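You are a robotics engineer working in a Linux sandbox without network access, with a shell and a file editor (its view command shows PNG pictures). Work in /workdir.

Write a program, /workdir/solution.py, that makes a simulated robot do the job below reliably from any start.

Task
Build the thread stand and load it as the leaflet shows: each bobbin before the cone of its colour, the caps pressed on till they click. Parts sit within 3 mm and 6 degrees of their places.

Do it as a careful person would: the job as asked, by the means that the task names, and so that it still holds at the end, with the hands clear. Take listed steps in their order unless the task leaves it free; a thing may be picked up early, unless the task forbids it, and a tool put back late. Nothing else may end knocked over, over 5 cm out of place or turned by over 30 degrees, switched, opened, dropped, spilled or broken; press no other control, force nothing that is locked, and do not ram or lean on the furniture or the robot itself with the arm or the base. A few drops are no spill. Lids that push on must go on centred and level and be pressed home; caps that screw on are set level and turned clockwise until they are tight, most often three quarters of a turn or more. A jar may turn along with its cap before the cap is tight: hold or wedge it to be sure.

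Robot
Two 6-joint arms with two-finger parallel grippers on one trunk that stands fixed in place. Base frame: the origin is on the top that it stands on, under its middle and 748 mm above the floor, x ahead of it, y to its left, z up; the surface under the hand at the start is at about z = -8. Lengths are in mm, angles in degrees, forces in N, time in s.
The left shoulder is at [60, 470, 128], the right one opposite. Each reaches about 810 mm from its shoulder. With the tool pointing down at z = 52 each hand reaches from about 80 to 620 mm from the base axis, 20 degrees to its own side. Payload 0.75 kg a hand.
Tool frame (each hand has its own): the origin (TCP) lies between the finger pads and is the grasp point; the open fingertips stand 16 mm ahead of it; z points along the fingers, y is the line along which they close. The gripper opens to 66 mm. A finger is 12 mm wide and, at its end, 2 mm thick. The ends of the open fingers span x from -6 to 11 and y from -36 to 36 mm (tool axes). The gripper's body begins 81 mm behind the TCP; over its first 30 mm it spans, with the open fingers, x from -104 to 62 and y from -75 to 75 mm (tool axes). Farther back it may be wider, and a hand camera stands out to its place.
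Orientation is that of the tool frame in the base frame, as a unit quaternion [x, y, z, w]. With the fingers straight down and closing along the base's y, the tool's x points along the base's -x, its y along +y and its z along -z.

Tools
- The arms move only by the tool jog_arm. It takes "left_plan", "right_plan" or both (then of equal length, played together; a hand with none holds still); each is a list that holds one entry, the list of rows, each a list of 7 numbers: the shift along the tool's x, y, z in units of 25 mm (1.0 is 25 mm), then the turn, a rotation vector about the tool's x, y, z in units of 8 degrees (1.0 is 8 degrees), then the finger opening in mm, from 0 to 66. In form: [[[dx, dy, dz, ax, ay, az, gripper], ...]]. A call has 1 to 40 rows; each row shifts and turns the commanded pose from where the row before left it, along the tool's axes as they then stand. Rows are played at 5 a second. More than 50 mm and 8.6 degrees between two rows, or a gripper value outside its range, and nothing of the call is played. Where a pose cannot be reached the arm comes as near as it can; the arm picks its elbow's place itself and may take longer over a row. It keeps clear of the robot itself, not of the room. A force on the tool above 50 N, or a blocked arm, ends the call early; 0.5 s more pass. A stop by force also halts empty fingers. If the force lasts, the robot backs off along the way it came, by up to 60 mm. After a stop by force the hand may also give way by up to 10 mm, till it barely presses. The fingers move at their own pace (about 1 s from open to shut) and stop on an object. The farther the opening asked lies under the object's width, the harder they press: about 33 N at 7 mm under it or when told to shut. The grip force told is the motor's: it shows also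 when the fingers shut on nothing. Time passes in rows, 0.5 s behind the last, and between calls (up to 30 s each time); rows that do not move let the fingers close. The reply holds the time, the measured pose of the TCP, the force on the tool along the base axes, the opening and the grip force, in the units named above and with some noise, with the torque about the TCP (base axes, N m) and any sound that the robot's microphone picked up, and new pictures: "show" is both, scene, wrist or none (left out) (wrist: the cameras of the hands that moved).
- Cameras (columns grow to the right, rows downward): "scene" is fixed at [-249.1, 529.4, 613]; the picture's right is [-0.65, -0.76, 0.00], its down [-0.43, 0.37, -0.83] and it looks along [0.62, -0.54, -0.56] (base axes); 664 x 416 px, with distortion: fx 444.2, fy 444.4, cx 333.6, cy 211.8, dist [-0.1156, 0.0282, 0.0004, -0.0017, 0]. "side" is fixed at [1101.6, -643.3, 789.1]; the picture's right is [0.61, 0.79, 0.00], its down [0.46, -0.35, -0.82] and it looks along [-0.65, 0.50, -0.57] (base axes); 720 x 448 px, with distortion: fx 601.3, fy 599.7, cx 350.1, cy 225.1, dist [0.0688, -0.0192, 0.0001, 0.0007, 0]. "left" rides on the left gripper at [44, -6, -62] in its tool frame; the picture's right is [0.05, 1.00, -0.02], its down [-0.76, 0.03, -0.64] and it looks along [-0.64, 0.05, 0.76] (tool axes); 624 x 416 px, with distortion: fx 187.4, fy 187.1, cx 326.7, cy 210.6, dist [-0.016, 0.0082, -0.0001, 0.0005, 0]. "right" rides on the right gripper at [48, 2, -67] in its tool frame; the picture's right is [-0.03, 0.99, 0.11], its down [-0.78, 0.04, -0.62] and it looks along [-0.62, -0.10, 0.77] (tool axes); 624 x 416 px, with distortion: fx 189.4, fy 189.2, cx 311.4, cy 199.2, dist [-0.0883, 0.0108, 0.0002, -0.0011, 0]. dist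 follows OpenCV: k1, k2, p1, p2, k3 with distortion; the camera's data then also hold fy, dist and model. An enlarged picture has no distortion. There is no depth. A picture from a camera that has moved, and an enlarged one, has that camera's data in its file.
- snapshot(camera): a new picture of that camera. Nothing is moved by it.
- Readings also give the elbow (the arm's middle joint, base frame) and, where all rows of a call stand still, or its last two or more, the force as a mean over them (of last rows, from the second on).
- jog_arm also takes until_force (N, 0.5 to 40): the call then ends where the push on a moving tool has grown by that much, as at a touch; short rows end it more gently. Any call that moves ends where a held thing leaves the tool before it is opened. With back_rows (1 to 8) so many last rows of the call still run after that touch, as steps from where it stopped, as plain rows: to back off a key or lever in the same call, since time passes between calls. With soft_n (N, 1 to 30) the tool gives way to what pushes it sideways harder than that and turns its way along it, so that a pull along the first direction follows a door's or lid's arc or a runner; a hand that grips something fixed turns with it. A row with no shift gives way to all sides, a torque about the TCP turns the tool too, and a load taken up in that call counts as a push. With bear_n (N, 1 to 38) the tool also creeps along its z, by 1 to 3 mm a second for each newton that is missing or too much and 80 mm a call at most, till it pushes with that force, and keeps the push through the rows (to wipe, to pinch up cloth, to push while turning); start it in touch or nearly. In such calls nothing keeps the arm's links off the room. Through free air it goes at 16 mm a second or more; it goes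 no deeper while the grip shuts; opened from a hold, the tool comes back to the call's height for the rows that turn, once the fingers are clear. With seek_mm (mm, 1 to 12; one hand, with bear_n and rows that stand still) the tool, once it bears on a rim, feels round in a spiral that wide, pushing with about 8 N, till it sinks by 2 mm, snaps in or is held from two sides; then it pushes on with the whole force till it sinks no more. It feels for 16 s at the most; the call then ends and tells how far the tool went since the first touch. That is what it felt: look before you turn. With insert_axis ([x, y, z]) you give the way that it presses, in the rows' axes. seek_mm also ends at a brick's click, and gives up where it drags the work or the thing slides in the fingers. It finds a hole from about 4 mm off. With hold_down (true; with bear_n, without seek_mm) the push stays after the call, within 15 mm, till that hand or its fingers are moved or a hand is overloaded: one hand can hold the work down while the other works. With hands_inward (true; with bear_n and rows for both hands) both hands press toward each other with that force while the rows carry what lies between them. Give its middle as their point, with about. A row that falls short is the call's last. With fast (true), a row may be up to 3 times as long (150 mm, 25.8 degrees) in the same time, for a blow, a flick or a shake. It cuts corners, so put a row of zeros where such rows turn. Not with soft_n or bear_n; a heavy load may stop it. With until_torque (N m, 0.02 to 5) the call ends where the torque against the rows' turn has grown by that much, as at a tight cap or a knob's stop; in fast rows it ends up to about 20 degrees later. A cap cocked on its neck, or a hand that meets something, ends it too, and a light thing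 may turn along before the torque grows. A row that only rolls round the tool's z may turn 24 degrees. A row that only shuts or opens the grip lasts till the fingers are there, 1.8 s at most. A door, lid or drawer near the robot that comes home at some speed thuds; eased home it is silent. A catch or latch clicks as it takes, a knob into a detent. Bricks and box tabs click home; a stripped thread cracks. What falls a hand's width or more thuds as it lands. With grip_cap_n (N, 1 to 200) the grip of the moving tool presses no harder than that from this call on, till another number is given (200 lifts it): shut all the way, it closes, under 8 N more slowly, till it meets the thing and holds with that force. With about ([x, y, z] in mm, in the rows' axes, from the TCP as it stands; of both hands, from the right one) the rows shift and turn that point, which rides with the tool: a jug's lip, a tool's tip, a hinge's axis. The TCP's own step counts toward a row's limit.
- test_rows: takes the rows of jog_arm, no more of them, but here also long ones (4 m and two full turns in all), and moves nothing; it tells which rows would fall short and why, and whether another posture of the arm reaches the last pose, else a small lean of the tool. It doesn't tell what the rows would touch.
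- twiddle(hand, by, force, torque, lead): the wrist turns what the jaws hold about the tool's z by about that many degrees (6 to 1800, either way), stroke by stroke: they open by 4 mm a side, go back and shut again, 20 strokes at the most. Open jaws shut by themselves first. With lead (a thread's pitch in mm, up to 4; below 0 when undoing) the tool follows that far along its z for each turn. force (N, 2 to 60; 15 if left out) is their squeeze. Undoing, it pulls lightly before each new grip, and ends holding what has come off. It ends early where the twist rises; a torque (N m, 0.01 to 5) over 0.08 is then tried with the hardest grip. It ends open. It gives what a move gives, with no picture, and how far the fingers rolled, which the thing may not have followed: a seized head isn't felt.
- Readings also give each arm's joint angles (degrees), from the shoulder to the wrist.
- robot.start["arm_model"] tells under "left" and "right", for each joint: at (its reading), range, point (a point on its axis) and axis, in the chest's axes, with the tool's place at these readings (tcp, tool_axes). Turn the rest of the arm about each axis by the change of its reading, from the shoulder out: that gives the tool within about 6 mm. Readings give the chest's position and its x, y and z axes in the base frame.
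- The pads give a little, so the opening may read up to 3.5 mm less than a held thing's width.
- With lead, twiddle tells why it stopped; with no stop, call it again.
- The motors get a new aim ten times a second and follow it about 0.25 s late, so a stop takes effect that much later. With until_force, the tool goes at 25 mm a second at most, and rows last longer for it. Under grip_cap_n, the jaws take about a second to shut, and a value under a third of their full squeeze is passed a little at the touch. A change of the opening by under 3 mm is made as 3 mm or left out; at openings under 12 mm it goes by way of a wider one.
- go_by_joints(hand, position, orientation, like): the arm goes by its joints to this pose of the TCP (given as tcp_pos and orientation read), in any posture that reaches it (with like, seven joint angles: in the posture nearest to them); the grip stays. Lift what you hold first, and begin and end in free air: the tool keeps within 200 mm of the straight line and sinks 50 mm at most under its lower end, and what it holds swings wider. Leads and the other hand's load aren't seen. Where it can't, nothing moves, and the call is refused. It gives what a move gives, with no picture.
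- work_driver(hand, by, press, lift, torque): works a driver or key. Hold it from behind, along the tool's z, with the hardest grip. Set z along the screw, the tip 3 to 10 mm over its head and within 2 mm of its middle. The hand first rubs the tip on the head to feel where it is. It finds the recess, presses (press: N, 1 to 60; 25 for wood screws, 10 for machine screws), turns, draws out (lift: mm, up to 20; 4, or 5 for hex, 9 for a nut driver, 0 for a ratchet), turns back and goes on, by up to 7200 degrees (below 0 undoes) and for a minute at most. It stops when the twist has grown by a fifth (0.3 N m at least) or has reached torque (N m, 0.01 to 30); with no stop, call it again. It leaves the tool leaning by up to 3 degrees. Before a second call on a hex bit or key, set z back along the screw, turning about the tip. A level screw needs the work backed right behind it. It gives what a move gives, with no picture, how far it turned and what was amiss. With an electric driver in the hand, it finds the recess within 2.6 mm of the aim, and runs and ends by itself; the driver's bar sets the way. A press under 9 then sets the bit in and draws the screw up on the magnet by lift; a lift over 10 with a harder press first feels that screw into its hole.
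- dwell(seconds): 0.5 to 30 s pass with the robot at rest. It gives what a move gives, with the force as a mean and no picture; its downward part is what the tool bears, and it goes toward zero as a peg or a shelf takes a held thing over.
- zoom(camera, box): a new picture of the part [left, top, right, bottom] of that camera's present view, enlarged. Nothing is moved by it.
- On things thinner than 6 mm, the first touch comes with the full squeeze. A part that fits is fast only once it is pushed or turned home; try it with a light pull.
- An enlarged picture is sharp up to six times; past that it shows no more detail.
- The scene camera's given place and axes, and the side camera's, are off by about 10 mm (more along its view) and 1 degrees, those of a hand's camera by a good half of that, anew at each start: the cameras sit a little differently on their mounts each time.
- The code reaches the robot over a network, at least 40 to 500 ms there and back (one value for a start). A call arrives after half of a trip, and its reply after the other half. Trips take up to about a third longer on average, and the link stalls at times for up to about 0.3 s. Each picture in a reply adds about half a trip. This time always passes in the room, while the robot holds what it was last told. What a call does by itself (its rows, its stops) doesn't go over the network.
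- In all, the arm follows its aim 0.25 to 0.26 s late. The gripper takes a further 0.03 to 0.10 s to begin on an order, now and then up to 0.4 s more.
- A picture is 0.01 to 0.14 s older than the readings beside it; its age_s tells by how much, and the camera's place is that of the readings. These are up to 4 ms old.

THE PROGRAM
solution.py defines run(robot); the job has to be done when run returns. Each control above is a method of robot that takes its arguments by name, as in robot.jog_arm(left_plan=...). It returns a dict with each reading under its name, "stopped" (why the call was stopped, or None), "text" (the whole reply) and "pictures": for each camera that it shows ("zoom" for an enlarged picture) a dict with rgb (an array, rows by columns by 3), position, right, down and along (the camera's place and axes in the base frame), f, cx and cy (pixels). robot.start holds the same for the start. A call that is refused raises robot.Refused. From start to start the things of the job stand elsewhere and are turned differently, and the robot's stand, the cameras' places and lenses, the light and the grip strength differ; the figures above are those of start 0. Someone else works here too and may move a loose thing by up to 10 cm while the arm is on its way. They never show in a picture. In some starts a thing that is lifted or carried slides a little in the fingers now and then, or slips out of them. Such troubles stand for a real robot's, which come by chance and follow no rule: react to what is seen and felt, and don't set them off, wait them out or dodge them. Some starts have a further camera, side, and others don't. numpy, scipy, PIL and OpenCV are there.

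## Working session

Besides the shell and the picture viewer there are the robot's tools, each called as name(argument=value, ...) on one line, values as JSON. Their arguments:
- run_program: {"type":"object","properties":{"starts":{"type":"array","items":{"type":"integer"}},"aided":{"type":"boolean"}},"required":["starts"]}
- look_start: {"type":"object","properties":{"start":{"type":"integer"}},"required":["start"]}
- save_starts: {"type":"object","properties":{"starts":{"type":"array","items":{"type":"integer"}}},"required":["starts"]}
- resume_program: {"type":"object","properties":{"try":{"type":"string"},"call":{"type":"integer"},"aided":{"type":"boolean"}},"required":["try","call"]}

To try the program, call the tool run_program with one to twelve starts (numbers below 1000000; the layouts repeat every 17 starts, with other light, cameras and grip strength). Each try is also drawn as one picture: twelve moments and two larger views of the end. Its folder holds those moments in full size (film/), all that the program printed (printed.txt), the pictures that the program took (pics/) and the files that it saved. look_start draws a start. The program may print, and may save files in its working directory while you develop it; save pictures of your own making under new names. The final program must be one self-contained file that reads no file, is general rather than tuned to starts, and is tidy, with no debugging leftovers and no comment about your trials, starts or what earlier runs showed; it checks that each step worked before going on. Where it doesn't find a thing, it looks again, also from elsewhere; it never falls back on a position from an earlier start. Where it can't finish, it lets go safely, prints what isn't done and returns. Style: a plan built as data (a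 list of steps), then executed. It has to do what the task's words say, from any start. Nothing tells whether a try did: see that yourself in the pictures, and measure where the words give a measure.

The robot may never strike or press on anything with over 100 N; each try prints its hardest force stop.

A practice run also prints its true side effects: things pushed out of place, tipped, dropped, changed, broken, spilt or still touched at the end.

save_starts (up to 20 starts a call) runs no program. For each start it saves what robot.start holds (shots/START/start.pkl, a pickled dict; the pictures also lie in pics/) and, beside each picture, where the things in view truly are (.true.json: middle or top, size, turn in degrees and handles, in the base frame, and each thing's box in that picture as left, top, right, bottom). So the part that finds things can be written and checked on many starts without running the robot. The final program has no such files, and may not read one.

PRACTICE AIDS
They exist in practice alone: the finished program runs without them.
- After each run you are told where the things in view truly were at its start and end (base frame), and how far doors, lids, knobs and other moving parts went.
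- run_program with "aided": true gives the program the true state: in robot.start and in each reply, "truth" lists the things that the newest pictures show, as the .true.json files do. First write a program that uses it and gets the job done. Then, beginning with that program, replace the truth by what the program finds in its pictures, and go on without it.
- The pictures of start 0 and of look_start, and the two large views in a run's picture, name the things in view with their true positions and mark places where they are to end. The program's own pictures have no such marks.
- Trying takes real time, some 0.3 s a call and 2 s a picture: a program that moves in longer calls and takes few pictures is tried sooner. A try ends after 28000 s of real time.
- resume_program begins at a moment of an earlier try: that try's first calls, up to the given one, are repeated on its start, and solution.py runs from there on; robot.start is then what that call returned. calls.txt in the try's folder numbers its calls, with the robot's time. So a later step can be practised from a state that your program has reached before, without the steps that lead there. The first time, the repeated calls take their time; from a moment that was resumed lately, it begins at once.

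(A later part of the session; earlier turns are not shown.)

```bash
cd /workdir && cat src/50_planner.py
```

```text
# ---------------------------------------------------------------------------------- planning

# How each kind of part is gripped: its width, the heights on it that will do, how far ahead of
# the TCP the pads take it, and the tool's best tilt and its heading against it.
Hold = namedtuple("Hold", "width heights ahead tilt heading", defaults=[0])
HOLDS = {
    "bobbin": Hold(20.5, (6, 11), 12, 5),
    "pin": Hold(12, (76, 58, 44, 33, 88), 6, 10),
    "cone": Hold(36, (40, 50, 25), 6, 15),
    "cap": Hold(26, (9, 14), 9, 5),
    "mast": Hold(14, (58, 70, 40), 8, 35),
    "bar": Hold(18, (7,), 11, 5, 90),
}
Transfer = namedtuple("Transfer", "cost arm grasp pick opening")


def pointing(place, heading, tilt):
    """A tool pose: fingers down, then tilted toward the heading with the camera underneath."""
    return shift(*place) @ turn("z", heading) @ turn("y", 180 - tilt)


def grasps(part, start, goal):
    """The ways to grip a part between two poses, as (cost, the tool's pose in the part's frame)."""
    hold, shape = HOLDS[part.kind], part.shape
    begins_upright, ends_upright = (abs(pose[2, 2]) > 0.8 for pose in (start, goal))
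    for (rank, height), tilt in itertools.product(enumerate(hold.heights), range(-95, 96, 10)):
        grasp = pointing(height * shape.scale * UP, hold.heading, tilt) @ shift(-3.5, 0, -hold.ahead)
        floors = [(resting(shape, 0 * UP, 180 * (start[2, 2] < -0.8), 0), 3)] * int(begins_upright or ends_upright)
        if not (begins_upright and ends_upright):
            floors.append((resting(shape, 0 * UP, shape.lying, 0) @ turn("z", 180 * (tilt < 0)), 7))
        for floor, most in floors:      # the fingertips are raised clear of what the part rests on
            lowest = carry(floor @ grasp, list(FINGER.values()))[:, 2].min()
            grasp = shift(*np.clip(2 - lowest, 0, most) * floor[2, :3]) @ grasp
        askew = tilt - hold.tilt if ends_upright else abs(tilt) - 90
        yield (0.3 if shape.height > 30 else 1) * rank + (askew / 45) ** 2, grasp


def stand_off(shape, grasp):
    """The step back, in the tool's frame, that takes the open fingers clear of a part."""
    return shift(z=-np.clip(26 - carry(inv(grasp), shape.corners)[:, 2].min(), 32, 60))


@cache
def hand(opening):
    """Points on the hand, in the tool's frame."""
    def box(xs, ys, zs):
        points = lattice(*(np.linspace(a, b, 2 + int(abs(b - a) / 18)) for a, b in (xs, ys, zs)))
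        return points[((points == points.min(0)) | (points == points.max(0))).any(1)]

    finger = [line(FINGER[a], FINGER[b], 12)[:, :3] for a, b in (
        ("tip_near", "knee_in"), ("tip_out", "knee_out"), ("tip_far", "root_far"), ("tip_far", "root_out"))]
    finger = np.vstack([*finger, *FINGER.values(), box((-27, 22), (7, 26), (-62, -46))]) + [0, opening / 2, 0]
    return np.vstack([finger, finger * [1, -1, 1], box((-22, 22), (-75, 75), (-100, -64)),
                      box((-38, 30), (-30, 30), (-235, -110)), box((-108, -45), (-24, 24), (-150, -103)),
                      box((36, 62), (-17, 17), (-82, -56))])


def risk(points, room, bodies):
    """For each body, 0 if all points have the room that they want and 1 at a touch; summed."""
    total, low, high = 0.0, points.min(0) - room.max(), points.max(0) + room.max()
    for body in bodies:
        least, most = body.bounds
        if (least > high).any() or (most < low).any():
            continue
        wanted = room + 3 * (body.shape.radius < 90)
        near = np.maximum(least - points, points - most).max(1) < wanted
        if near.any():
            total += max(1 - (body.clearance(points[near]) / wanted[near]).min(), 0) ** 2
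    return total


def hand_risk(tools, opening, bodies, extra=0.0):
    """The risk for the hand at all these poses; its tips want less room than its body."""
    points = hand(round(opening))
    room = extra + np.clip(3.4 - 0.12 * points[:, 2], 1.5, 13)
    return risk(np.vstack([carry(tool, points) for tool in tools]), np.tile(room, len(tools)), bodies)


def load_risk(tools, load, bodies, room):
    """The risk for a body that the hand holds at all these poses."""
    points = np.vstack([carry(tool @ load.pose, load.shape.points[::2]) for tool in tools])
    return risk(points, np.full(len(points), room), bodies)


def strain(arm, tools):
    """How awkward the worst of these poses is for the arm; infinite if one is out of reach."""
    worst = 0.0
    for tool in tools:
        joints = arm.posture(tool)
        if joints is None:
            return np.inf
        cramped = np.maximum(1 - np.abs(joints[:, None] - arm.limits).min(1) / 24, 0)
        worst = max(worst, 3 * cramped @ cramped + (joints[3] / 100) ** 2 + (joints[5] / 170) ** 2)
    return worst


def cheapest(options, surcharge, limit=np.inf):
    """The cheapest (cost, option) once the slow surcharge(option, leeway) is added to each cost."""
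    best = (limit, None)
    for cost, option in sorted(options, key=lambda entry: entry[0]):
        if cost >= best[0]:
            break
        extra, result = surcharge(option, best[0] - cost)
        if cost + extra < best[0]:
            best = (cost + extra, result)
    return best if best[1] is not None else (np.inf, None)


def price(danger, bearable=1.0):
    return 6 * danger / bearable if danger < bearable else np.inf


def spins(shape, pose):
    """The poses that are as good as this one for a part, being turned about its axis."""
    if not isinstance(shape, Lathe):
        return [pose, pose @ turn("z", 180)]
    if abs(pose[2, 2]) > 0.8:
        return [pose @ turn("z", spin) for spin in range(0, 360, 12)]
    ends = [pose] + [pose @ shift(z=shape.height) @ turn("x", 180)] * shape.reversible
    return [end @ turn("z", bearing(end[2]) + spin) for end in ends for spin in (0, 180, 12, -12, 168, 192)]


class Planner:
    """Chooses grips and routes that are within reach and touch nothing."""

    def __init__(self, scene, arms):
        self.scene, self.arms = scene, arms
        self.bearable = 1.0     # the risk that a pick may have; above 1, the fingers may graze things

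    def stooping(self, tool):
        """The cost of bringing the hand's body low beside the tray, where other things lie about."""
        tray, body = self.scene.fixture("tray"), carry(tool, [(62, 0, -56), (-108, 0, -103)])
        heights = body[:, 2] - tray.middle[2]
        beside = tray.clearance(body - heights[:, None] * UP) > 0
        return (beside * np.maximum(55 - heights, 0) ** 2).sum() / 400

    def picking(self, arm, part, pose, grasp, limit=np.inf):
        """The best (cost, (tool pose, opening)) for taking the part from this pose."""
        bodies, back, width = self.scene.obstacles(part), stand_off(part.shape, grasp), HOLDS[part.kind].width
        tools = [spun @ grasp for spun in spins(part.shape, pose)]
        costs = [strain(arm, [tool, tool @ back, shift(z=30) @ tool]) + self.stooping(tool)
                 + sum(max(1 - norm(abs(tool - miss)[:3, 3] / 30 + np.cross(tool[:3, 1], miss[:3, 1]) ** 2), 0)
                       for miss in part.misses) for tool in tools]
        options = [(cost + penalty, (tool, width + slack))
                   for cost, tool in zip(costs, tools) for slack, penalty in ((20, 0), (10, 0.5), (5, 2))]

        @cache
        def gripping(pose_bytes):
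            return price(hand_risk([np.frombuffer(pose_bytes).reshape(4, 4)], width, bodies), self.bearable)

        def surcharge(option, leeway_left):
            tool, opening = option
            if gripping(tool.tobytes()) >= leeway_left:
                return np.inf, None
            way = [tool, tool @ shift(z=back[2, 3] / 2), tool @ back, shift(z=25) @ tool]
            risks = [hand_risk([tool], closing, bodies) for closing in np.arange(width, opening, 5)]
            return price(max(hand_risk(way, opening, bodies), *risks), self.bearable), option

        return cheapest(options, surcharge, limit)

    def placing(self, arm, part, pose, depth, grasp, limit=np.inf):
        """The best (cost, tool pose) for lowering the part to this pose from depth above it."""
        bodies, back = self.scene.obstacles(part), stand_off(part.shape, grasp)
        tools = [spun @ grasp for spun in spins(part.shape, pose)]
        options = [(strain(arm, [shift(z=depth + 15) @ tool, tool, tool @ back]), tool) for tool in tools]

        def surcharge(tool, _):
            way = [tool, tool @ shift(z=back[2, 3] / 2), tool @ back]
            way += [shift(z=z) @ tool for z in np.arange(15, depth + 30, 20)]
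            return price(hand_risk(way, HOLDS[part.kind].width + 10, bodies)), tool

        return cheapest(options, surcharge, limit)

    def transfer(self, part, start, goal, depth, limit=12.0):
        """The best way for one hand to take the part from start to goal, or None."""
        def surcharge(option, leeway_left):
            arm, grasp = option
            first, pick = self.picking(arm, part, start, grasp, leeway_left)
            if pick is None:
                return np.inf, None
            second, _ = self.placing(arm, part, goal, depth, grasp, leeway_left - first)
            return first + second, (arm, grasp, *pick)

        able = [arm for arm in self.arms
                if max(norm(pose[:3, 3] - arm.shoulder) for pose in (start, goal)) < arm.links.sum()]
        # To be lined up, the part's foot and the seat under it have to be in the camera's view.
        options = [(cost + 6 * (depth > 0 and not arm.sees(carry(inv(grasp), -20 * UP))), (arm, grasp))
                   for cost, grasp in grasps(part, start, goal) for arm in able]
        cost, best = cheapest(options, surcharge, limit)
        return best and Transfer(cost, *best)

    def rests(self, part, near):
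        """Poses in which the part could be put down on the tray, as (cost, pose), roomy and near first."""
        scene, shape = self.scene, part.shape
        spots = carry(scene.calibration.tray(), scene.scale * lattice(spread(110, 20) - 20, spread(340, 20), [-PLATE]))
        others = [*scene.blockers(part), scene.fixture("rim")]
        room = np.min([body.clearance(spots + 3 * UP) for body in others], 0)
        costs = norm(spots - near, axis=1) / 300 + (np.maximum(70 - room, 0) / 30) ** 2
        leans = [(0, 0)] + [(shape.lying, yaw) for yaw in range(0, 360, 45)] * isinstance(shape, Lathe)
        for _ in range(3):
            best = costs.argmin()
            for lean, yaw in leans:
                pose = resting(shape, spots[best], lean, yaw)
                points = carry(pose, shape.points)
                unsteady = (lean == 0) == (part.kind in ("pin", "mast"))
                if risk(points, np.full(len(points), 6.0), others) == 0:
                    yield costs[best] + 3 * unsteady, pose
            costs[norm(spots - spots[best], axis=1) < 70] = np.inf

    def relay(self, part, goal, depth, limit):
        """A pose to put the part down in for a better grip, and the transfer to it; or None."""
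        def surcharge(rest, leeway_left):
            onward = self.transfer(part, rest, goal, depth, min(leeway_left, 8))
            righting = rest[2, 2] - part.pose[2, 2] > 0.5
            later = onward.cost if onward else 8 if righting else np.inf
            first = self.transfer(part, part.pose, rest, 0, leeway_left - later)
            return (first.cost + later, (rest, first)) if first else (np.inf, None)

        return cheapest(self.rests(part, goal[:3, 3]), surcharge, limit)[1]

    def clear_away(self, part):
        """A free place for a part that is in the way, and the transfer to it; or None."""
        def surcharge(rest, leeway_left):
            transfer = self.transfer(part, part.pose, rest, 0, leeway_left)
            return (transfer.cost, (rest, transfer)) if transfer else (np.inf, None)

        return cheapest(self.rests(part, part.body.middle), surcharge, 12)[1]

    @staticmethod
    def raised(arm, tool, height):
        """The posture for the tool lifted to a height, and drawn in as far as its reach needs."""
        lift = max(height - tool[2, 3], 0)
        inward = unit((arm.shoulder - tool[:3, 3]) * [1, 1, 0])
        postures = (arm.posture(shift(*lift * (UP + pull * inward)) @ tool) for pull in (0, 0.3, 0.6, 1, -0.5))
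        return next((joints for joints in postures if joints is not None), None)

    def route(self, arm, goal, load=None):
        """Postures that lead to the goal over the lowest clear way; load is a body in the hand."""
        end, bodies = arm.posture(goal), self.scene.obstacles()
        if end is None:
            raise Trouble("the place is out of reach")

        def surcharge(height, _):
            way = [arm.joints, self.raised(arm, arm.tool(), height), self.raised(arm, goal, height), end]
            way = [joints for joints in way if joints is not None]
            tools = [arm.tool(joints) for a, b in zip(way, way[1:])
                     for joints in np.linspace(a, b, 2 + int(np.abs(b - a) @ [0.5, 0.4, 0.3, 0.1, 0.1, 0.1]))]
            across = [arm.tool(joints) for joints in np.linspace(way[1], way[-2], 30)]
            danger = hand_risk(tools, arm.opening, bodies) + hand_risk(across, arm.opening, bodies, 14)
            if load:
                danger += load_risk(tools, load, bodies, 5) + load_risk(across, load, bodies, 24)
            return 10 * danger, way[1:]

        lowest = min(arm.tool()[2, 3], goal[2, 3])
        return cheapest([(lift / 150, lowest + lift) for lift in range(0, 260, 25)], surcharge)[1]
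```

```bash
cd /workdir && cat src/55_lookout.py
```

```text
# ----------------------------------------------------------------------------- looking about

# The left hand's views of the stand for calibration: place, heading, tilt and finger opening.
CALIBRATION_VIEWS = [
    ((0, 150, 210), -75, 0, 66), ((-130, 60, 190), -20, 5, 50), ((20, 190, 145), -110, 15, 66),
    ((-50, 60, 120), -60, 22, 40), ((-110, 230, 145), -60, 35, 66), ((10, 150, 170), -135, -10, 66),
    ((-90, 130, 220), -45, 0, 66), ((-120, 10, 160), -5, 10, 50), ((0, 100, 150), -90, 10, 66),
]
# The places, in the tray's frame, that a survey looks at: first a quick round, then a thorough one.
QUICK_ROUND = [(x, y) for y in (320, -320) for x in (-110, -20, 70, 190)]
THOROUGH_ROUND = [(x, y) for y in (420, 230, 60, -60, -230, -420) for x in (-130, 30, 190)
                  if x < 190 or abs(y) > 200]


def around(points, margin):
    """Points that enclose the given ones with a margin."""
    return (np.reshape(points, (-1, 1, 3)) + margin * np.vstack([np.eye(3), -np.eye(3)])).reshape(-1, 3)


class Workshop:
    """Both arms and what they know of the table: moving about, calibrating and finding things."""

    def __init__(self, robot):
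        self.calibration = Calibration()
        self.arms = [Arm(robot, name, self.calibration) for name in ("left", "right")]
        self.scene = self.planner = None
        self.busy = None        # the arm that is not parked
        self.search_sides = [-15, 40, -45, 15, 70]

    @staticmethod
    def parking(arm):
        return pointing((270, arm.side * 420, 230), -arm.side * 12, 0)

    def travel(self, arm, goal, load=None):
        """Takes a hand to a pose in free air, once the other one is out of the way."""
        if self.busy is not arm:
            self.park()
        self.busy = arm
        arm.follow(self.planner.route(arm, goal, load) if self.planner else [arm.posture(goal)])

    def park(self):
        if self.busy:
            self.travel(self.busy, self.parking(self.busy))
            self.busy = None

    def calibrate(self):
        """Finds the stand and learns each arm's errors from it. Gives the (arm, picture) pairs."""
        calibration, stand, seen = self.calibration, kit(1.0)["stand"], []
        for arm in self.arms:
            count = 0
            for (x, y, z), heading, tilt, opening in CALIBRATION_VIEWS:
                tool = calibration.stand() @ pointing((x, arm.side * y, z), arm.side * heading, tilt)
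                if count == 6 or arm.posture(tool) is None:
                    continue
                arm.order = opening
                self.travel(arm, tool)
                picture = arm.look()
                arm.observe_fingers(picture)
                starts = [inv(picture.pose) @ guess for guess in plate_guesses(picture, calibration.stand())]
                poses = (arm.observe(picture, stand, calibration.stand, 8, 0.75, start=start)
                         for start in [None] * (count > 2) + starts)
                pose = next((pose for pose in poses if pose is not None), None)
                if pose is None:
                    continue
                seen.append((arm, picture, pose))
                count += 1
                if count % 3 == 0:      # the first views were weighed at a poor estimate
                    calibration.forget()
                    for other, picture, pose in seen:
                        other.observe_fingers(other.register(picture))
                        other.observe(picture, stand, calibration.stand, 2, 0.7, start=pose)
            note("calibrated", arm.name, count, calibration.state[:4], calibration.errors(arm.index)[:6])
            if count < 3:
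                raise Trouble("the stand is not found")
        calibration.centre_tray()
        calibration.fix_scale()
        self.scene = Scene(calibration)
        self.planner = Planner(self.scene, self.arms)
        return [(arm, picture) for arm, picture, _ in seen]

    def aim_at(self, points, height, bias=0.0, slant=25.0, arm=None, load=None):
        """Points a hand's camera at the points from a height over the stand's top. Gives its arm.

        The camera looks away from its arm's shoulder, turned by the bias as far as it can.
        """
        place, options = points.mean(0), []
        eye_z = self.calibration.stand()[2, 3] + height
        for hand_used, swing, tilt in itertools.product([arm] if arm else self.arms, spread(100, 20), (0, 15, 30)):
            heading = bearing(place - hand_used.shoulder) + swing
            steep = max(slant, tilt + 20)
            eye = place + (eye_z - place[2]) * carry(turn("z", heading), (-np.tan(np.radians(steep)), 0, 1))
            tool = pointing(eye, heading, tilt) @ shift(*-hand_used.lens_pose()[:3, 3])
            cost = ((swing - bias) / 60) ** 2 + abs(tilt + 25 - slant) / 30 + 0.3 * (hand_used is not self.busy)
            options.append((cost + strain(hand_used, [tool]), (hand_used, tool)))
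        obstacles = self.scene.obstacles()
        _, best = cheapest(options, lambda option, _: (price(hand_risk(option[1:], 66, obstacles, 15)), option))
        if best is None:
            raise Trouble("no hand can look there")
        arm, tool = best
        if not load:
            arm.order = 66
        self.travel(arm, tool, load)
        return arm

    def survey(self, places, bias, views=()):
        """Looks at these places on and beside the tray. Gives the pictures."""
        scene, calibration, views = self.scene, self.calibration, list(views)
        for x, y in places:
            area = carry(calibration.tray(), lattice((x - 90, x + 120), (y - 170, y + 170), (-25, 30)))
            with contextlib.suppress(Trouble):
                arm = self.aim_at(area, 245, bias * np.sign(y), 20)
                views.append((arm, arm.look(area)))
        for arm, picture in views:
            arm.observe(picture, scene.shapes["landmarks"], calibration.tray, 5, 0.6, [scene.fixture("stand")])
        return [arm.register(picture) for arm, picture in views]

    def look_closer(self, sighting):
        """Checks a doubtful sighting from close by, and from a second side unless it is plain then."""
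        area = around(Body(self.scene.shapes[sighting.kind], sighting.pose).corners, 22)
        for bias, slant, reach in ((-30, 25, 14), (35, 35, 4)):
            with contextlib.suppress(Trouble):
                picture = self.aim_at(area, 190, bias, slant).look(area)
                sighting = self.scene.judge(sighting.kind, sighting.pose, [picture], reach)
                note("   closer", sighting.kind, sighting.support)
                if not 0.58 < sighting.support < 0.8:
                    break
        return sighting

    def identify(self, pictures, tiles, kinds):
        """Finds lost parts of these kinds in the pictures."""
        scene, found, refuted = self.scene, [], []

        def claimant(sighting):
            return next((part for part in scene.parts if part.pose is None and part.kind == sighting.kind
                         and part.colour in sighting.colours and not scene.taken(sighting)), None)

        for tipped, least in ((False, 0.62), (True, 0.48)):
            lost = {part.kind for part in scene.parts if part.pose is None}
            found += scene.sightings(lost & kinds, pictures, tiles, tipped)
            found.sort(key=lambda sighting: -sighting.support)
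            while found and found[0].support > least and len(refuted) < 8:
                sighting = found.pop(0)
                middle, axis = carry(sighting.pose, scene.shapes[sighting.kind].middle), sighting.pose[:3, 2]
                if not claimant(sighting) or any(kind == sighting.kind and norm(place - middle) < 5
                                                 and way @ axis > 0.98 for kind, place, way in refuted):
                    continue
                note("  maybe", sighting.kind, sighting.support)
                if sighting.support < 0.76 or tipped:
                    sighting = self.look_closer(sighting)
                if sighting.support > 0.64 and claimant(sighting):
                    note("found", claimant(sighting), sighting.support, (inv(self.calibration.tray()) @ sighting.pose)[:3, 3], sighting.pose[2, 2])
                    claimant(sighting).pose = sighting.pose
                else:
                    note("refuted", sighting.kind, sighting.support, sighting.colours, (inv(self.calibration.tray()) @ sighting.pose)[:3, 3], sighting.pose[2, 2])
                    refuted.append((sighting.kind, middle, axis))

    def take_stock(self, views):
        """Finds all the parts."""
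        scene, pictures = self.scene, self.survey(QUICK_ROUND, 25, views)
        self.identify(pictures, scene.tiles((-150, -90), (-30, 30)), {"bar"})
        sides = np.vstack([scene.tiles((-200, 330), ys) for ys in ((130, 520), (-520, -130))])
        self.identify(pictures, sides, set(HOLDS) - {"bar"})
        self.search()

    def search(self, near=None):
        """Finds lost parts again: near a place, or else all over the table, each time from a new side."""
        scene = self.scene
        if all(part.pose is not None for part in scene.parts):
            return
        if near is not None:
            x, y, _ = carry(inv(self.calibration.tray()), near)
            pictures = self.survey([(x - 50, y), (x + 50, y)], 0) + self.survey([(x - 50, y)], 50)
            tiles = scene.tiles((x - 150, x + 150), (y - 150, y + 150))
        elif self.search_sides:
            pictures = self.survey(THOROUGH_ROUND, self.search_sides.pop(0))
            tiles = scene.tiles((-260, 340), (-570, 570))
        else:
            return
        note("search", len(pictures), [str(part) for part in scene.parts if part.pose is None])
        scene.forget_moved(pictures)
        self.identify(pictures, tiles, set(HOLDS))

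    def find_stand(self, arm=None, load=None):
        """Finds the stand again, which may have been moved."""
        calibration, (stand, *blockers) = self.calibration, self.scene.blockers()
        for bias in (0, 40, -40):
            arm = self.aim_at(stand.corners, 280, bias, 28, arm, load)
            picture = arm.look(around(stand.corners, 80))
            match = seek(picture, stand, 120, 30, blockers)
            note("find stand", match.support, offset(inv(stand.pose) @ match.pose))
            if match.support > 0.55:
                calibration.loosen_stand(50)
                arm.observe(picture, stand.shape, calibration.stand, 4, 0.5, blockers, inv(picture.pose) @ match.pose)
                return
        raise Trouble("the stand is not found")

    def read_leaflet(self):
        """The stations' colours, left to right, as the leaflet's view from above shows them."""
        scene, expected = self.scene, self.scene.leaflet.pose
        for aside, bias in ((0, -25), (0, -40), (120, -30), (-100, -10)):
            drawing = carry(scene.leaflet.pose @ shift(y=aside), scene.leaflet.shape.marks[:, :3])
            picture = self.aim_at(drawing, 200, bias, 45, self.arms[1]).look(around(drawing, 70))
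            shapes = [leaflet(size) for size in np.arange(0.9, 1.08, 0.015)]
            matches = [seek(picture, Body(shape, expected), 140, 24) for shape in shapes]
            shape, match = max(zip(shapes, matches), key=lambda entry: entry[1].support * entry[1].count)
            note("leaflet", shape.scale, match.support, match.count, offset(inv(expected) @ match.pose))
            if match.support < 0.7 or match.count < 80:
                continue
            scene.leaflet = Body(shape, match.pose)
            discs = [shape.scale * carry(DRAWING, ring(6.5, 0, 12, PEG_X, y)[:, :3]) for y in PITCH]
            colours = [paint([picture], carry(match.pose, disc))[-1] for disc in discs]
            note("leaflet", colours)
            if sorted(colours) == sorted(COLOURS):
                return colours
        raise Trouble("the leaflet cannot be read")
```

```bash
cd /workdir && cat src/60_job.py
```

```text
# --------------------------------------------------------------------------------------- job

# A step seats one part: its foot's place on the stand, how far it slides home, the hardest push (N)
# to give it, and the body that it goes on or into, with that body's place.
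Step = namedtuple("Step", "kind colour seat depth push target target_place")
TRIES = 9       # for each step


def build_plan(colours):
    """The leaflet's steps, for the stations' colours from left to right."""
    stations, light, firm, origin = list(zip(colours, PITCH)), 10, 30, (0, 0, 0)
    mast = (SOCKET_X, 0, SOCKET - 20)
    return [
        *(Step("bobbin", colour, (PEG_X, y, 0), 14, light, "peg", (PEG_X, y, 0)) for colour, y in stations),
        *(Step("pin", "grey", (HOLE_X, y, -14), 14, firm, "stand", origin) for y in PITCH[::-1]),
        *(Step("cone", colour, (HOLE_X, y, 4), 80, light, "pin", (HOLE_X, y, -14)) for colour, y in stations),
        *(Step("cap", "grey", (HOLE_X, y, 71), 13, 0, "pin", (HOLE_X, y, -14)) for y in PITCH[::-1]),
        Step("mast", "steel", mast, 20, firm, "socket", origin),
        Step("bar", "teal", (SOCKET_X, 0, SOCKET + 68), 14, firm, "mast", mast),
    ]


def describe(step):
    station = f" at station {list(PITCH).index(step.seat[1]) + 1}" if step.seat[1] else ""
    return f"the {step.colour} {step.kind}{station}"


def aligned(shape, pose, like):
    """The part's pose, turned about its axis as near to another as its shape allows."""
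    if pose[:3, 2] @ like[:3, 2] < 0 and shape.reversible:
        pose = pose @ shift(z=shape.height) @ turn("x", 180)
    spin = bearing((inv(pose) @ like)[:3, 1]) - 90
    return pose @ turn("z", spin if isinstance(shape, Lathe) else 180 * round(spin / 180))


class Handling:
    """One hand's dealing with one part, from taking it to letting it go."""

    def __init__(self, workshop, part, transfer):
        self.workshop, self.scene, self.calibration = workshop, workshop.scene, workshop.calibration
        self.part, self.arm, self.transfer = part, transfer.arm, transfer
        self.load = Body(part.shape, inv(transfer.grasp))       # the part in the tool's frame
        self.width = HOLDS[part.kind].width * self.scene.scale
        self.unloaded = 0.0     # the upward force that is read with nothing under the hand

    @property
    def held(self):
        return Body(self.part.shape, self.arm.tool() @ self.load.pose)

    def close_in(self, tools, point):
        """Goes through these poses in turn, steering a point of the tool."""
        self.arm.glide(*tools[:2])
        for start, goal in zip(tools[1:], tools[2:]):
            note("      off", (carry(self.arm.tool(), point) - carry(start, point)))
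            self.arm.steer(start, goal, point)

    def pick(self):
        """Takes the part after a last look at it, and lifts it."""
        arm, part, (_, _, grasp, planned, opening) = self.arm, self.part, self.transfer
        back = stand_off(part.shape, grasp)
        arm.order = opening
        self.workshop.travel(arm, planned @ back)
        sighting = self.scene.judge(part.kind, part.pose, [arm.look(around(part.body.corners, 18))], 14, part)
        note("pick", part, arm.name, self.transfer.cost, sighting.support, offset(inv(part.pose) @ sighting.pose)[:3], "tilt", 180 - angle(grasp[:3, 2], UP), grasp[2, 0] < 0)
        if sighting.support < 0.58 or part.colour not in sighting.colours:
            raise Trouble("it is not where it was seen")
        part.pose = sighting.pose
        tool = aligned(part.shape, part.pose, planned @ inv(grasp)) @ grasp
        self.close_in([tool @ shift(z=-gap) for gap in (-back[2, 3] - 4, 15, 6, 0)], PADS)
        note("  at", offset(inv(tool) @ arm.tool())[:3])
        arm.grip(0)
        if abs(arm.opening + 1.5 - self.width) > 4.5:
            note("  width", arm.opening, self.width)
            part.misses.append(tool)
            arm.grip(opening)
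            arm.glide(tool @ back)
            raise Trouble("the fingers missed it")
        part.pose = None
        arm.glide(shift(z=30) @ arm.tool())

    def measure(self, picture):
        """Finds the part in the fingers, where it may have slid or swung. Tells if it showed."""
        (shape, pose), tool = self.held, self.arm.tool()
        pads, blockers = tool @ shift(*PADS), self.scene.blockers()
        picture.fingers = Body(fingers(self.arm.opening + 4), picture.fingers.pose)
        slides, found = lattice(spread(20, 1), [0], spread(24, 1)), []
        for swing in spread(30, 200 / shape.radius):
            swung = pads @ turn("y", swing) @ inv(pads) @ pose
            moves = slides @ tool[:3, :3].T
            scores = scan([picture], Body(shape, swung), moves, 0.8, blockers)
            scores -= 0.002 * (norm(slides, axis=1) + abs(swing))
            found.append((scores.max(), shift(*moves[scores.argmax()]) @ swung))
        starts = [pose] + [start for _, start in sorted(found, key=lambda entry: -entry[0])[:3]]
        doubt = leeway(2, 0.5, 2, 0.3 + 20 / shape.radius, 3, 0.3 + 20 / shape.radius)
        matches = [fit(picture, Body(shape, start), pads, doubt, 2.5, blockers) for start in starts]
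        best = max(matches, key=lambda match: match.support + 0.03 * (match is matches[0]))
        note("  load", best.support, best.count, offset(inv(pose) @ best.pose))
        if best.support > 0.6:
            self.load = Body(shape, inv(tool) @ best.pose)
        return best.support > 0.6

    def placing(self, pose, depth):
        """The tool's pose for putting the part there as it is now held; the fingertips may land first."""
        for short in (1, 4, 9, 16):
            _, tool = self.workshop.planner.placing(self.arm, self.part, shift(z=short) @ pose, depth,
                                                    inv(self.load.pose), 4 if short == 1 else np.inf)
            if tool is not None:
                return shift(z=-short) @ tool
        raise Trouble("the hand cannot put it there")

    def line_up(self, step, other_side):
        """Holds the part beside its seat and measures both. Gives the seat's pose, or None."""
        arm, scene, calibration = self.arm, self.scene, self.calibration
        depth, obstacles = step.depth * scene.scale, scene.obstacles()
        over = shift(z=depth + 20) @ self.placing(calibration.stand() @ scene.scaled(*step.seat), depth)

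        def awkwardness(tool):
            way = [shift(z=z) @ tool for z in (0, 25, 50)] + [over]
            return strain(arm, [tool]) + 5 * (hand_risk(way, arm.opening, obstacles, 4)
                                              + load_risk(way, self.load, obstacles, 8))

        sides = [(sign * (1 - 2 * other_side) * 0.2, sign * (self.width / 2 + 16)) for sign in (-1, 1)]
        options = [(cost, over @ shift(y=y)) for cost, y in sides + [(0.8, 0)]]
        self.workshop.travel(arm, min(options, key=lambda entry: entry[0] + awkwardness(entry[1]))[1], self.load)

        calibration.loosen_stand(1.5)
        before = calibration.stand()
        picture, blockers = arm.look(), [self.held, *scene.blockers()[1:]]
        stand_seen = any(arm.observe(picture, scene.shapes["stand"], calibration.stand, reach, 0.7, blockers)
                         is not None for reach in (4, 12))
        seat = calibration.stand() @ scene.scaled(*step.seat)
        mouth = carry(seat, depth * UP)
        near = self.held.corners if step.kind != "bar" else around(self.held.middle, 35)
        picture = arm.look(np.vstack([around(near, 10), around([mouth, mouth - 20 * UP], 18)]))
        load_seen = self.measure(picture)
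        target = Body(scene.shapes[step.target], calibration.stand() @ scene.scaled(*step.target_place))
        blockers = [body for body in scene.blockers()[1:]
                    if body.shape is not target.shape or norm(body.middle - target.middle) > 5]
        match = fit(picture, target, shift(*mouth), leeway(1, 1, 1, 0.3, 0.3, 0.3), 3, [self.held, *blockers])
        note("  target", match.support, match.count, match.step[:3], "stand", stand_seen, offset(inv(before) @ calibration.stand())[[0, 1, 5]])
        if match.support > 0.6:
            seat = shift(*match.step[:3]) @ seat
        else:
            if not stand_seen:
                self.workshop.find_stand(arm, self.load)
            return None
        return seat if load_seen and angle(self.held.pose[:3, 2], UP) < 8 else None

    def height(self, point, place):
        """How far a point of the tool is above a place."""
        return carry(self.arm.tool(), point)[2] - place[2]

    def poise(self, point, place):
        """Brings a point of the tool from a little above a place to just over it."""
        arm, forces = self.arm, [self.arm.force[2]]
        for count in range(30):
            gap, miss = self.height(point, place), norm(arm.arc_miss(point, place)[0])
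            forces += [arm.force[2]] * bool(gap > 2.5)
            if gap < 1 or gap < 4 and miss < 0.4 + 0.03 * count:
                break
            arm.creep(point, place, np.clip(gap - 3 - min(miss, 2), 0, 4))
        note("    poise", count, gap, arm.arc_miss(point, place)[0], arm.force, max(forces))
        self.unloaded = max(forces)

    @property
    def thrust(self):
        """How hard the hand presses down (N)."""
        return self.arm.force[2] - self.unloaded

    def lower(self, point, place, trim=True):
        """Lowers a point of the tool gently to a place. Tells whether it got there unhindered."""
        for _ in range(20):
            gap = self.height(point, place)
            if gap < 0 or self.thrust > 3.5:
                break
            self.arm.creep(point, place + (gap - 3) * UP if trim else None, min(gap + 1, 3))
        return self.height(point, place) < 0

    def press(self, point, place, force, done):
        """Presses a point of the tool on a place, harder up to a force (N) till done; then eases off."""
        arm, rest, resting_thrust = self.arm, self.arm.inverse(self.arm.aim), self.thrust
        for _ in range(12):
            if done() or self.thrust > force - 2:
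                break
            arm.creep(point, place, push=min(force - self.thrust, 5))
            note("      push", self.thrust, carry(arm.tool(), point) - place)
        note("   press", force, self.thrust, carry(arm.tool(), point) - place)
        arm.drive([rest], 10)
        arm.creep(point, push=min(1 - resting_thrust, 0))

    def enter(self, seat, depth):
        """Lowers the part into the mouth of its seat and on down. Tells whether it went in."""
        arm, foot, mouth = self.arm, self.load.pose[:3, 3], carry(seat, depth * UP)
        goal = aligned(self.part.shape, seat, self.held.pose) @ inv(self.load.pose)
        arm.glide(*(shift(z=depth + gap) @ goal for gap in (21, 11)))
        self.poise(foot, mouth)
        for radius in (0, 2, 3.5):
            if radius:
                arm.wiggle(foot, radius)
            self.lower(foot, mouth - 3.5 * UP, trim=False)
            note("  wiggle" if radius else "  peck", self.held.pose[:3, 3] - mouth, self.thrust, angle(self.held.pose[:3, 2], UP))
            if self.height(foot, mouth) < -2.8:
                break
        else:
            arm.glide(shift(z=20) @ arm.tool())
            return False
        if depth > 40:
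            self.lower(foot, mouth - 10 * UP)
            arm.glide(shift(z=12) @ goal, pace=6)
        self.lower(foot, seat[:3, 3] - UP)
        return True

    def miss(self, seat):
        """Looks how far the held part is off its seat, sideways and upward."""
        self.measure(self.arm.look(around(self.held.corners, 15)))
        x, y, z = self.held.pose[:3, 3] - seat[:3, 3]
        note("  miss", np.array([x, y, z]), angle(self.held.pose[:3, 2], UP))
        return np.hypot(x, y), z

    def seat(self, step):
        """Puts the held part on its seat, pushes it home and lets go."""
        arm, depth = self.arm, step.depth * self.scene.scale
        for attempt, (x, y) in enumerate([(0, 0)] * 3 + list(ring(0.9, 0, 5)[[0, 2, 4, 1, 3], :2])):
            seat = self.line_up(step, attempt % 2)
            arm.clicked = False
            if seat is None or not self.enter(shift(x, y) @ seat, depth):
                continue
            aside, high = self.miss(seat)
            if arm.clicked or aside < 6 and high < depth - 4:
                break
            arm.glide(shift(z=depth + 15) @ arm.tool())
        else:
            raise Trouble("it does not go onto its seat")
        foot, home = self.load.pose[:3, 3], seat[:3, 3]
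        self.press(foot, home, step.push, lambda: self.thrust > step.push / 4 and self.height(foot, home) < 2.2)
        note("  home", self.held.pose[:3, 3] - seat[:3, 3], arm.clicked)
        self.part.seat = self.scene.scaled(*step.seat)
        self.let_go()

    def click_home(self):
        """Presses on the seated cap with shut fingers, if it has not clicked yet. Tells if it has."""
        arm, tip, bodies = self.arm, PADS + 8 * UP, self.scene.obstacles()
        top = carry(self.calibration.stand() @ self.part.seat, self.part.shape.height * UP)

        def awkwardness(tool):
            return (strain(arm, [shift(z=30) @ tool]) + price(hand_risk([shift(z=9) @ tool], 0, bodies))
                    + (angle(tool[:3, 2], -UP) / 30) ** 2)

        tool = min((pointing(top, bearing(top - arm.shoulder) + swing, tilt) @ shift(*-tip)
                    for tilt in range(0, 50, 5) for swing in spread(45, 15)), key=awkwardness)
        for force in (36, 42):
            if arm.clicked:
                break
            self.workshop.travel(arm, shift(z=25) @ tool)
            arm.grip(0)
            arm.glide(shift(z=12) @ tool)
            self.poise(tip, top + 2 * UP)
            self.lower(tip, top - 4 * UP)
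            self.press(tip, carry(arm.tool(), tip), force, lambda: arm.clicked)
            arm.glide(shift(z=30) @ tool)
            note("  click_home", force, arm.clicked)
        return arm.clicked

    def put_down(self, rest):
        """Sets the held part down in this pose."""
        tool = self.placing(rest, 0)
        self.workshop.travel(self.arm, shift(z=35) @ tool, self.load)
        self.measure(self.arm.look(around(self.held.corners, 15)))
        tool = aligned(self.part.shape, rest, self.held.pose) @ inv(self.load.pose)
        self.arm.glide(*(shift(z=gap) @ tool for gap in (28, 14)))
        self.unloaded = self.arm.force[2] + 1
        self.lower(PADS, carry(tool, PADS) - 3 * UP)
        self.arm.creep(PADS, push=min(1 - self.thrust, 0))
        self.part.pose = rest
        self.let_go()

    def clings(self):
        """Looks whether the part has gone along with one of the opened fingers."""
        picture, tool = self.arm.look(around(self.held.corners, 15)), self.arm.tool()
        moves = lattice(spread(5, 1), spread(6, 0.5), spread(4, 1))
        scores = scan([picture], self.held, moves @ tool[:3, :3].T, 0.8)
        note("  free", moves[scores.argmax()], scores.max())
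        return abs(moves[scores.argmax(), 1]) > 2.2

    def let_go(self):
        """Opens the fingers, rolls them free of a part that clings to one, and draws back."""
        arm, width = self.arm, self.arm.opening
        arm.grip(width + 9)
        for roll in (16, 24) if self.part.kind in ("bobbin", "cone", "cap") else ():
            if not self.clings():
                break
            arm.grip(width + 5)
            arm.drive([arm.inverse(arm.aim) + [0, 0, 0, 0, 0, way * roll] for way in (1, -1, 0)], 10)
            arm.grip(width + 9)
        arm.grip(width + 13)
        arm.glide(arm.tool() @ stand_off(self.part.shape, inv(self.load.pose)))


class Job(Workshop):
    """Carries out the steps, each until it is seen to have worked."""

    def __init__(self, robot):
        super().__init__(robot)
        self.seated = {}        # the part of each step that is done
        self.unclicked = []
        self.handling = None

    def way_for(self, step, parts):
        """A part to take, its transfer and the pose to put it down in (None for the seat); or None."""
        planner, seat = self.planner, self.calibration.stand() @ self.scene.scaled(*step.seat)
        best, limit = None, 12.0
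        for part in sorted(parts, key=lambda part: -part.pose[2, 2]):
            transfer = planner.transfer(part, part.pose, seat, step.depth, limit)
            if transfer:
                best, limit = (part, transfer, None), transfer.cost
        for part in parts if limit > 2 else ():
            relay = planner.relay(part, seat, step.depth, limit - 0.5 if best else 20)
            if relay:
                return part, relay[1], relay[0]
        return best

    def choose(self, step):
        """The next thing to do for a step; if its part is hemmed in, a neighbour is moved first."""
        loose = [part for part in self.scene.parts if part.seat is None and part.pose is not None]
        parts = [part for part in loose if (part.kind, part.colour) == (step.kind, step.colour)]
        if not parts:
            self.search()
            raise Trouble("it is not found")
        gaps = {other: min(part.body.clearance(other.body.corners).min() for part in parts)
                for other in loose if other not in parts}
        for self.planner.bearable in (1.0, 4.0):
            way = self.way_for(step, parts)
            if way:
                return way
            for other in sorted(gaps, key=gaps.get):
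                away = gaps[other] < 35 and self.planner.clear_away(other)
                if away:
                    return other, away[1], away[0]
        raise Trouble("no hand can bring it")

    def sits(self, part, arm=None):
        """Whether the part shows on its seat, to this hand as it stands or else from elsewhere."""
        for bias in [None] * bool(arm) + [-25, 25]:
            if bias == -25:
                self.find_stand()
            seat = self.calibration.stand() @ part.seat
            area = around(Body(part.shape, seat).corners, 18)
            if bias:
                arm = self.aim_at(area, part.seat[2, 3] + part.shape.height + 130, bias, 35)
            sighting = self.scene.judge(part.kind, seat, [arm.look(area)], 5, part)
            miss = offset(inv(seat) @ aligned(part.shape, sighting.pose, seat))
            note("  sits", part, bias, sighting.support, miss)
            if sighting.support > 0.55 and max(norm(miss[:2]), abs(miss[2]), norm(miss[3:])) < 4.5:
                return True
        return False

    def recover(self, handling):
        """After a mishap: frees the hand, draws it back and finds the part again."""
        arm, part = handling.arm, handling.part
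        near = handling.held.middle if part.pose is None else part.body.middle
        for _, rest in sorted(self.planner.rests(part, near), key=lambda entry: entry[0]):
            with contextlib.suppress(Trouble):
                if arm.holding:
                    handling.put_down(rest)
                    return
        arm.grip(max(arm.order, handling.width + 11))
        part.pose = part.seat = None
        self.search(near)

    def carry_out(self, step):
        """Makes one try at a step, or brings its part to where the next try can take it."""
        part, transfer, rest = self.choose(step)
        handling = self.handling = Handling(self, part, transfer)
        try:
            handling.pick()
            if rest is not None:
                note("  relay", (inv(self.calibration.tray()) @ rest)[:3, 2:].T.ravel())
                handling.put_down(rest)
                return
            handling.seat(step)
            if not self.sits(part, transfer.arm):
                raise Trouble("it does not sit on its seat")
            if step.kind == "cap" and not handling.click_home():
                self.unclicked.append(step)
        except Trouble as trouble:
            note("TROUBLE", part, trouble)
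            self.recover(handling)
            raise
        self.seated[step] = part

    def inspect(self):
        """Looks whether the seated parts that show still sit; those that do not count as lost."""
        self.find_stand()
        scene = self.scene
        area = around(np.vstack([scene.blockers()[0].corners,
                                 *(part.body.corners for part in self.seated.values())]), 25)
        picture = self.aim_at(area, 250, 0, 40).look(area)
        covered = {step.seat[1] for step in self.seated if step.kind == "cone"}
        for step, part in list(self.seated.items()):
            if step.kind != "pin" or step.seat[1] not in covered:
                sighting = scene.judge(part.kind, part.pose, [picture], 4, part)
                note("inspect", part, sighting.support, offset(inv(part.pose) @ sighting.pose))
                if sighting.support < 0.55 and not self.sits(part):
                    part.pose = part.seat = None
                    del self.seated[step]

    def work_through(self, plan):
        """Does the steps in their order; one that keeps failing waits for the others of its kind."""
        tries = dict.fromkeys(plan, 0)
        while left := [step for step in plan if step not in self.seated]:
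            step = min((step for step in left if step.kind == left[0].kind), key=lambda step: tries[step] // 3)
            if tries[step] == TRIES:
                raise Trouble(f"{describe(step)} keeps failing")
            tries[step] += 1
            try:
                self.carry_out(step)
            except Trouble as trouble:
                print(f"Trying again, {describe(step)}: {trouble}")
            if len(self.seated) == len(plan) or tries[step] % 3 == 0:
                self.inspect()

    def withdraw(self):
        """Leaves the hands empty and clear of the work."""
        for arm in sorted(self.arms, key=lambda arm: arm is not self.busy):
            with contextlib.suppress(Trouble):
                if arm.holding:
                    self.recover(self.handling)
                self.travel(arm, self.parking(arm))


def run(robot):
    job, plan = Job(robot), None
    try:
        views = job.calibrate()
        plan = build_plan(job.read_leaflet())
        job.take_stock(views)
        job.work_through(plan)
    except Trouble as trouble:
        print("Giving up:", trouble)
    job.withdraw()
    if plan is None:
        print("Not done: all of the job")
        return
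    undone = [describe(step) for step in plan if step not in job.seated]
    undone += [f"the click of {describe(step)}" for step in job.unclicked]
    print("Not done: " + "; ".join(undone) if undone else "The stand is built and loaded.")
```

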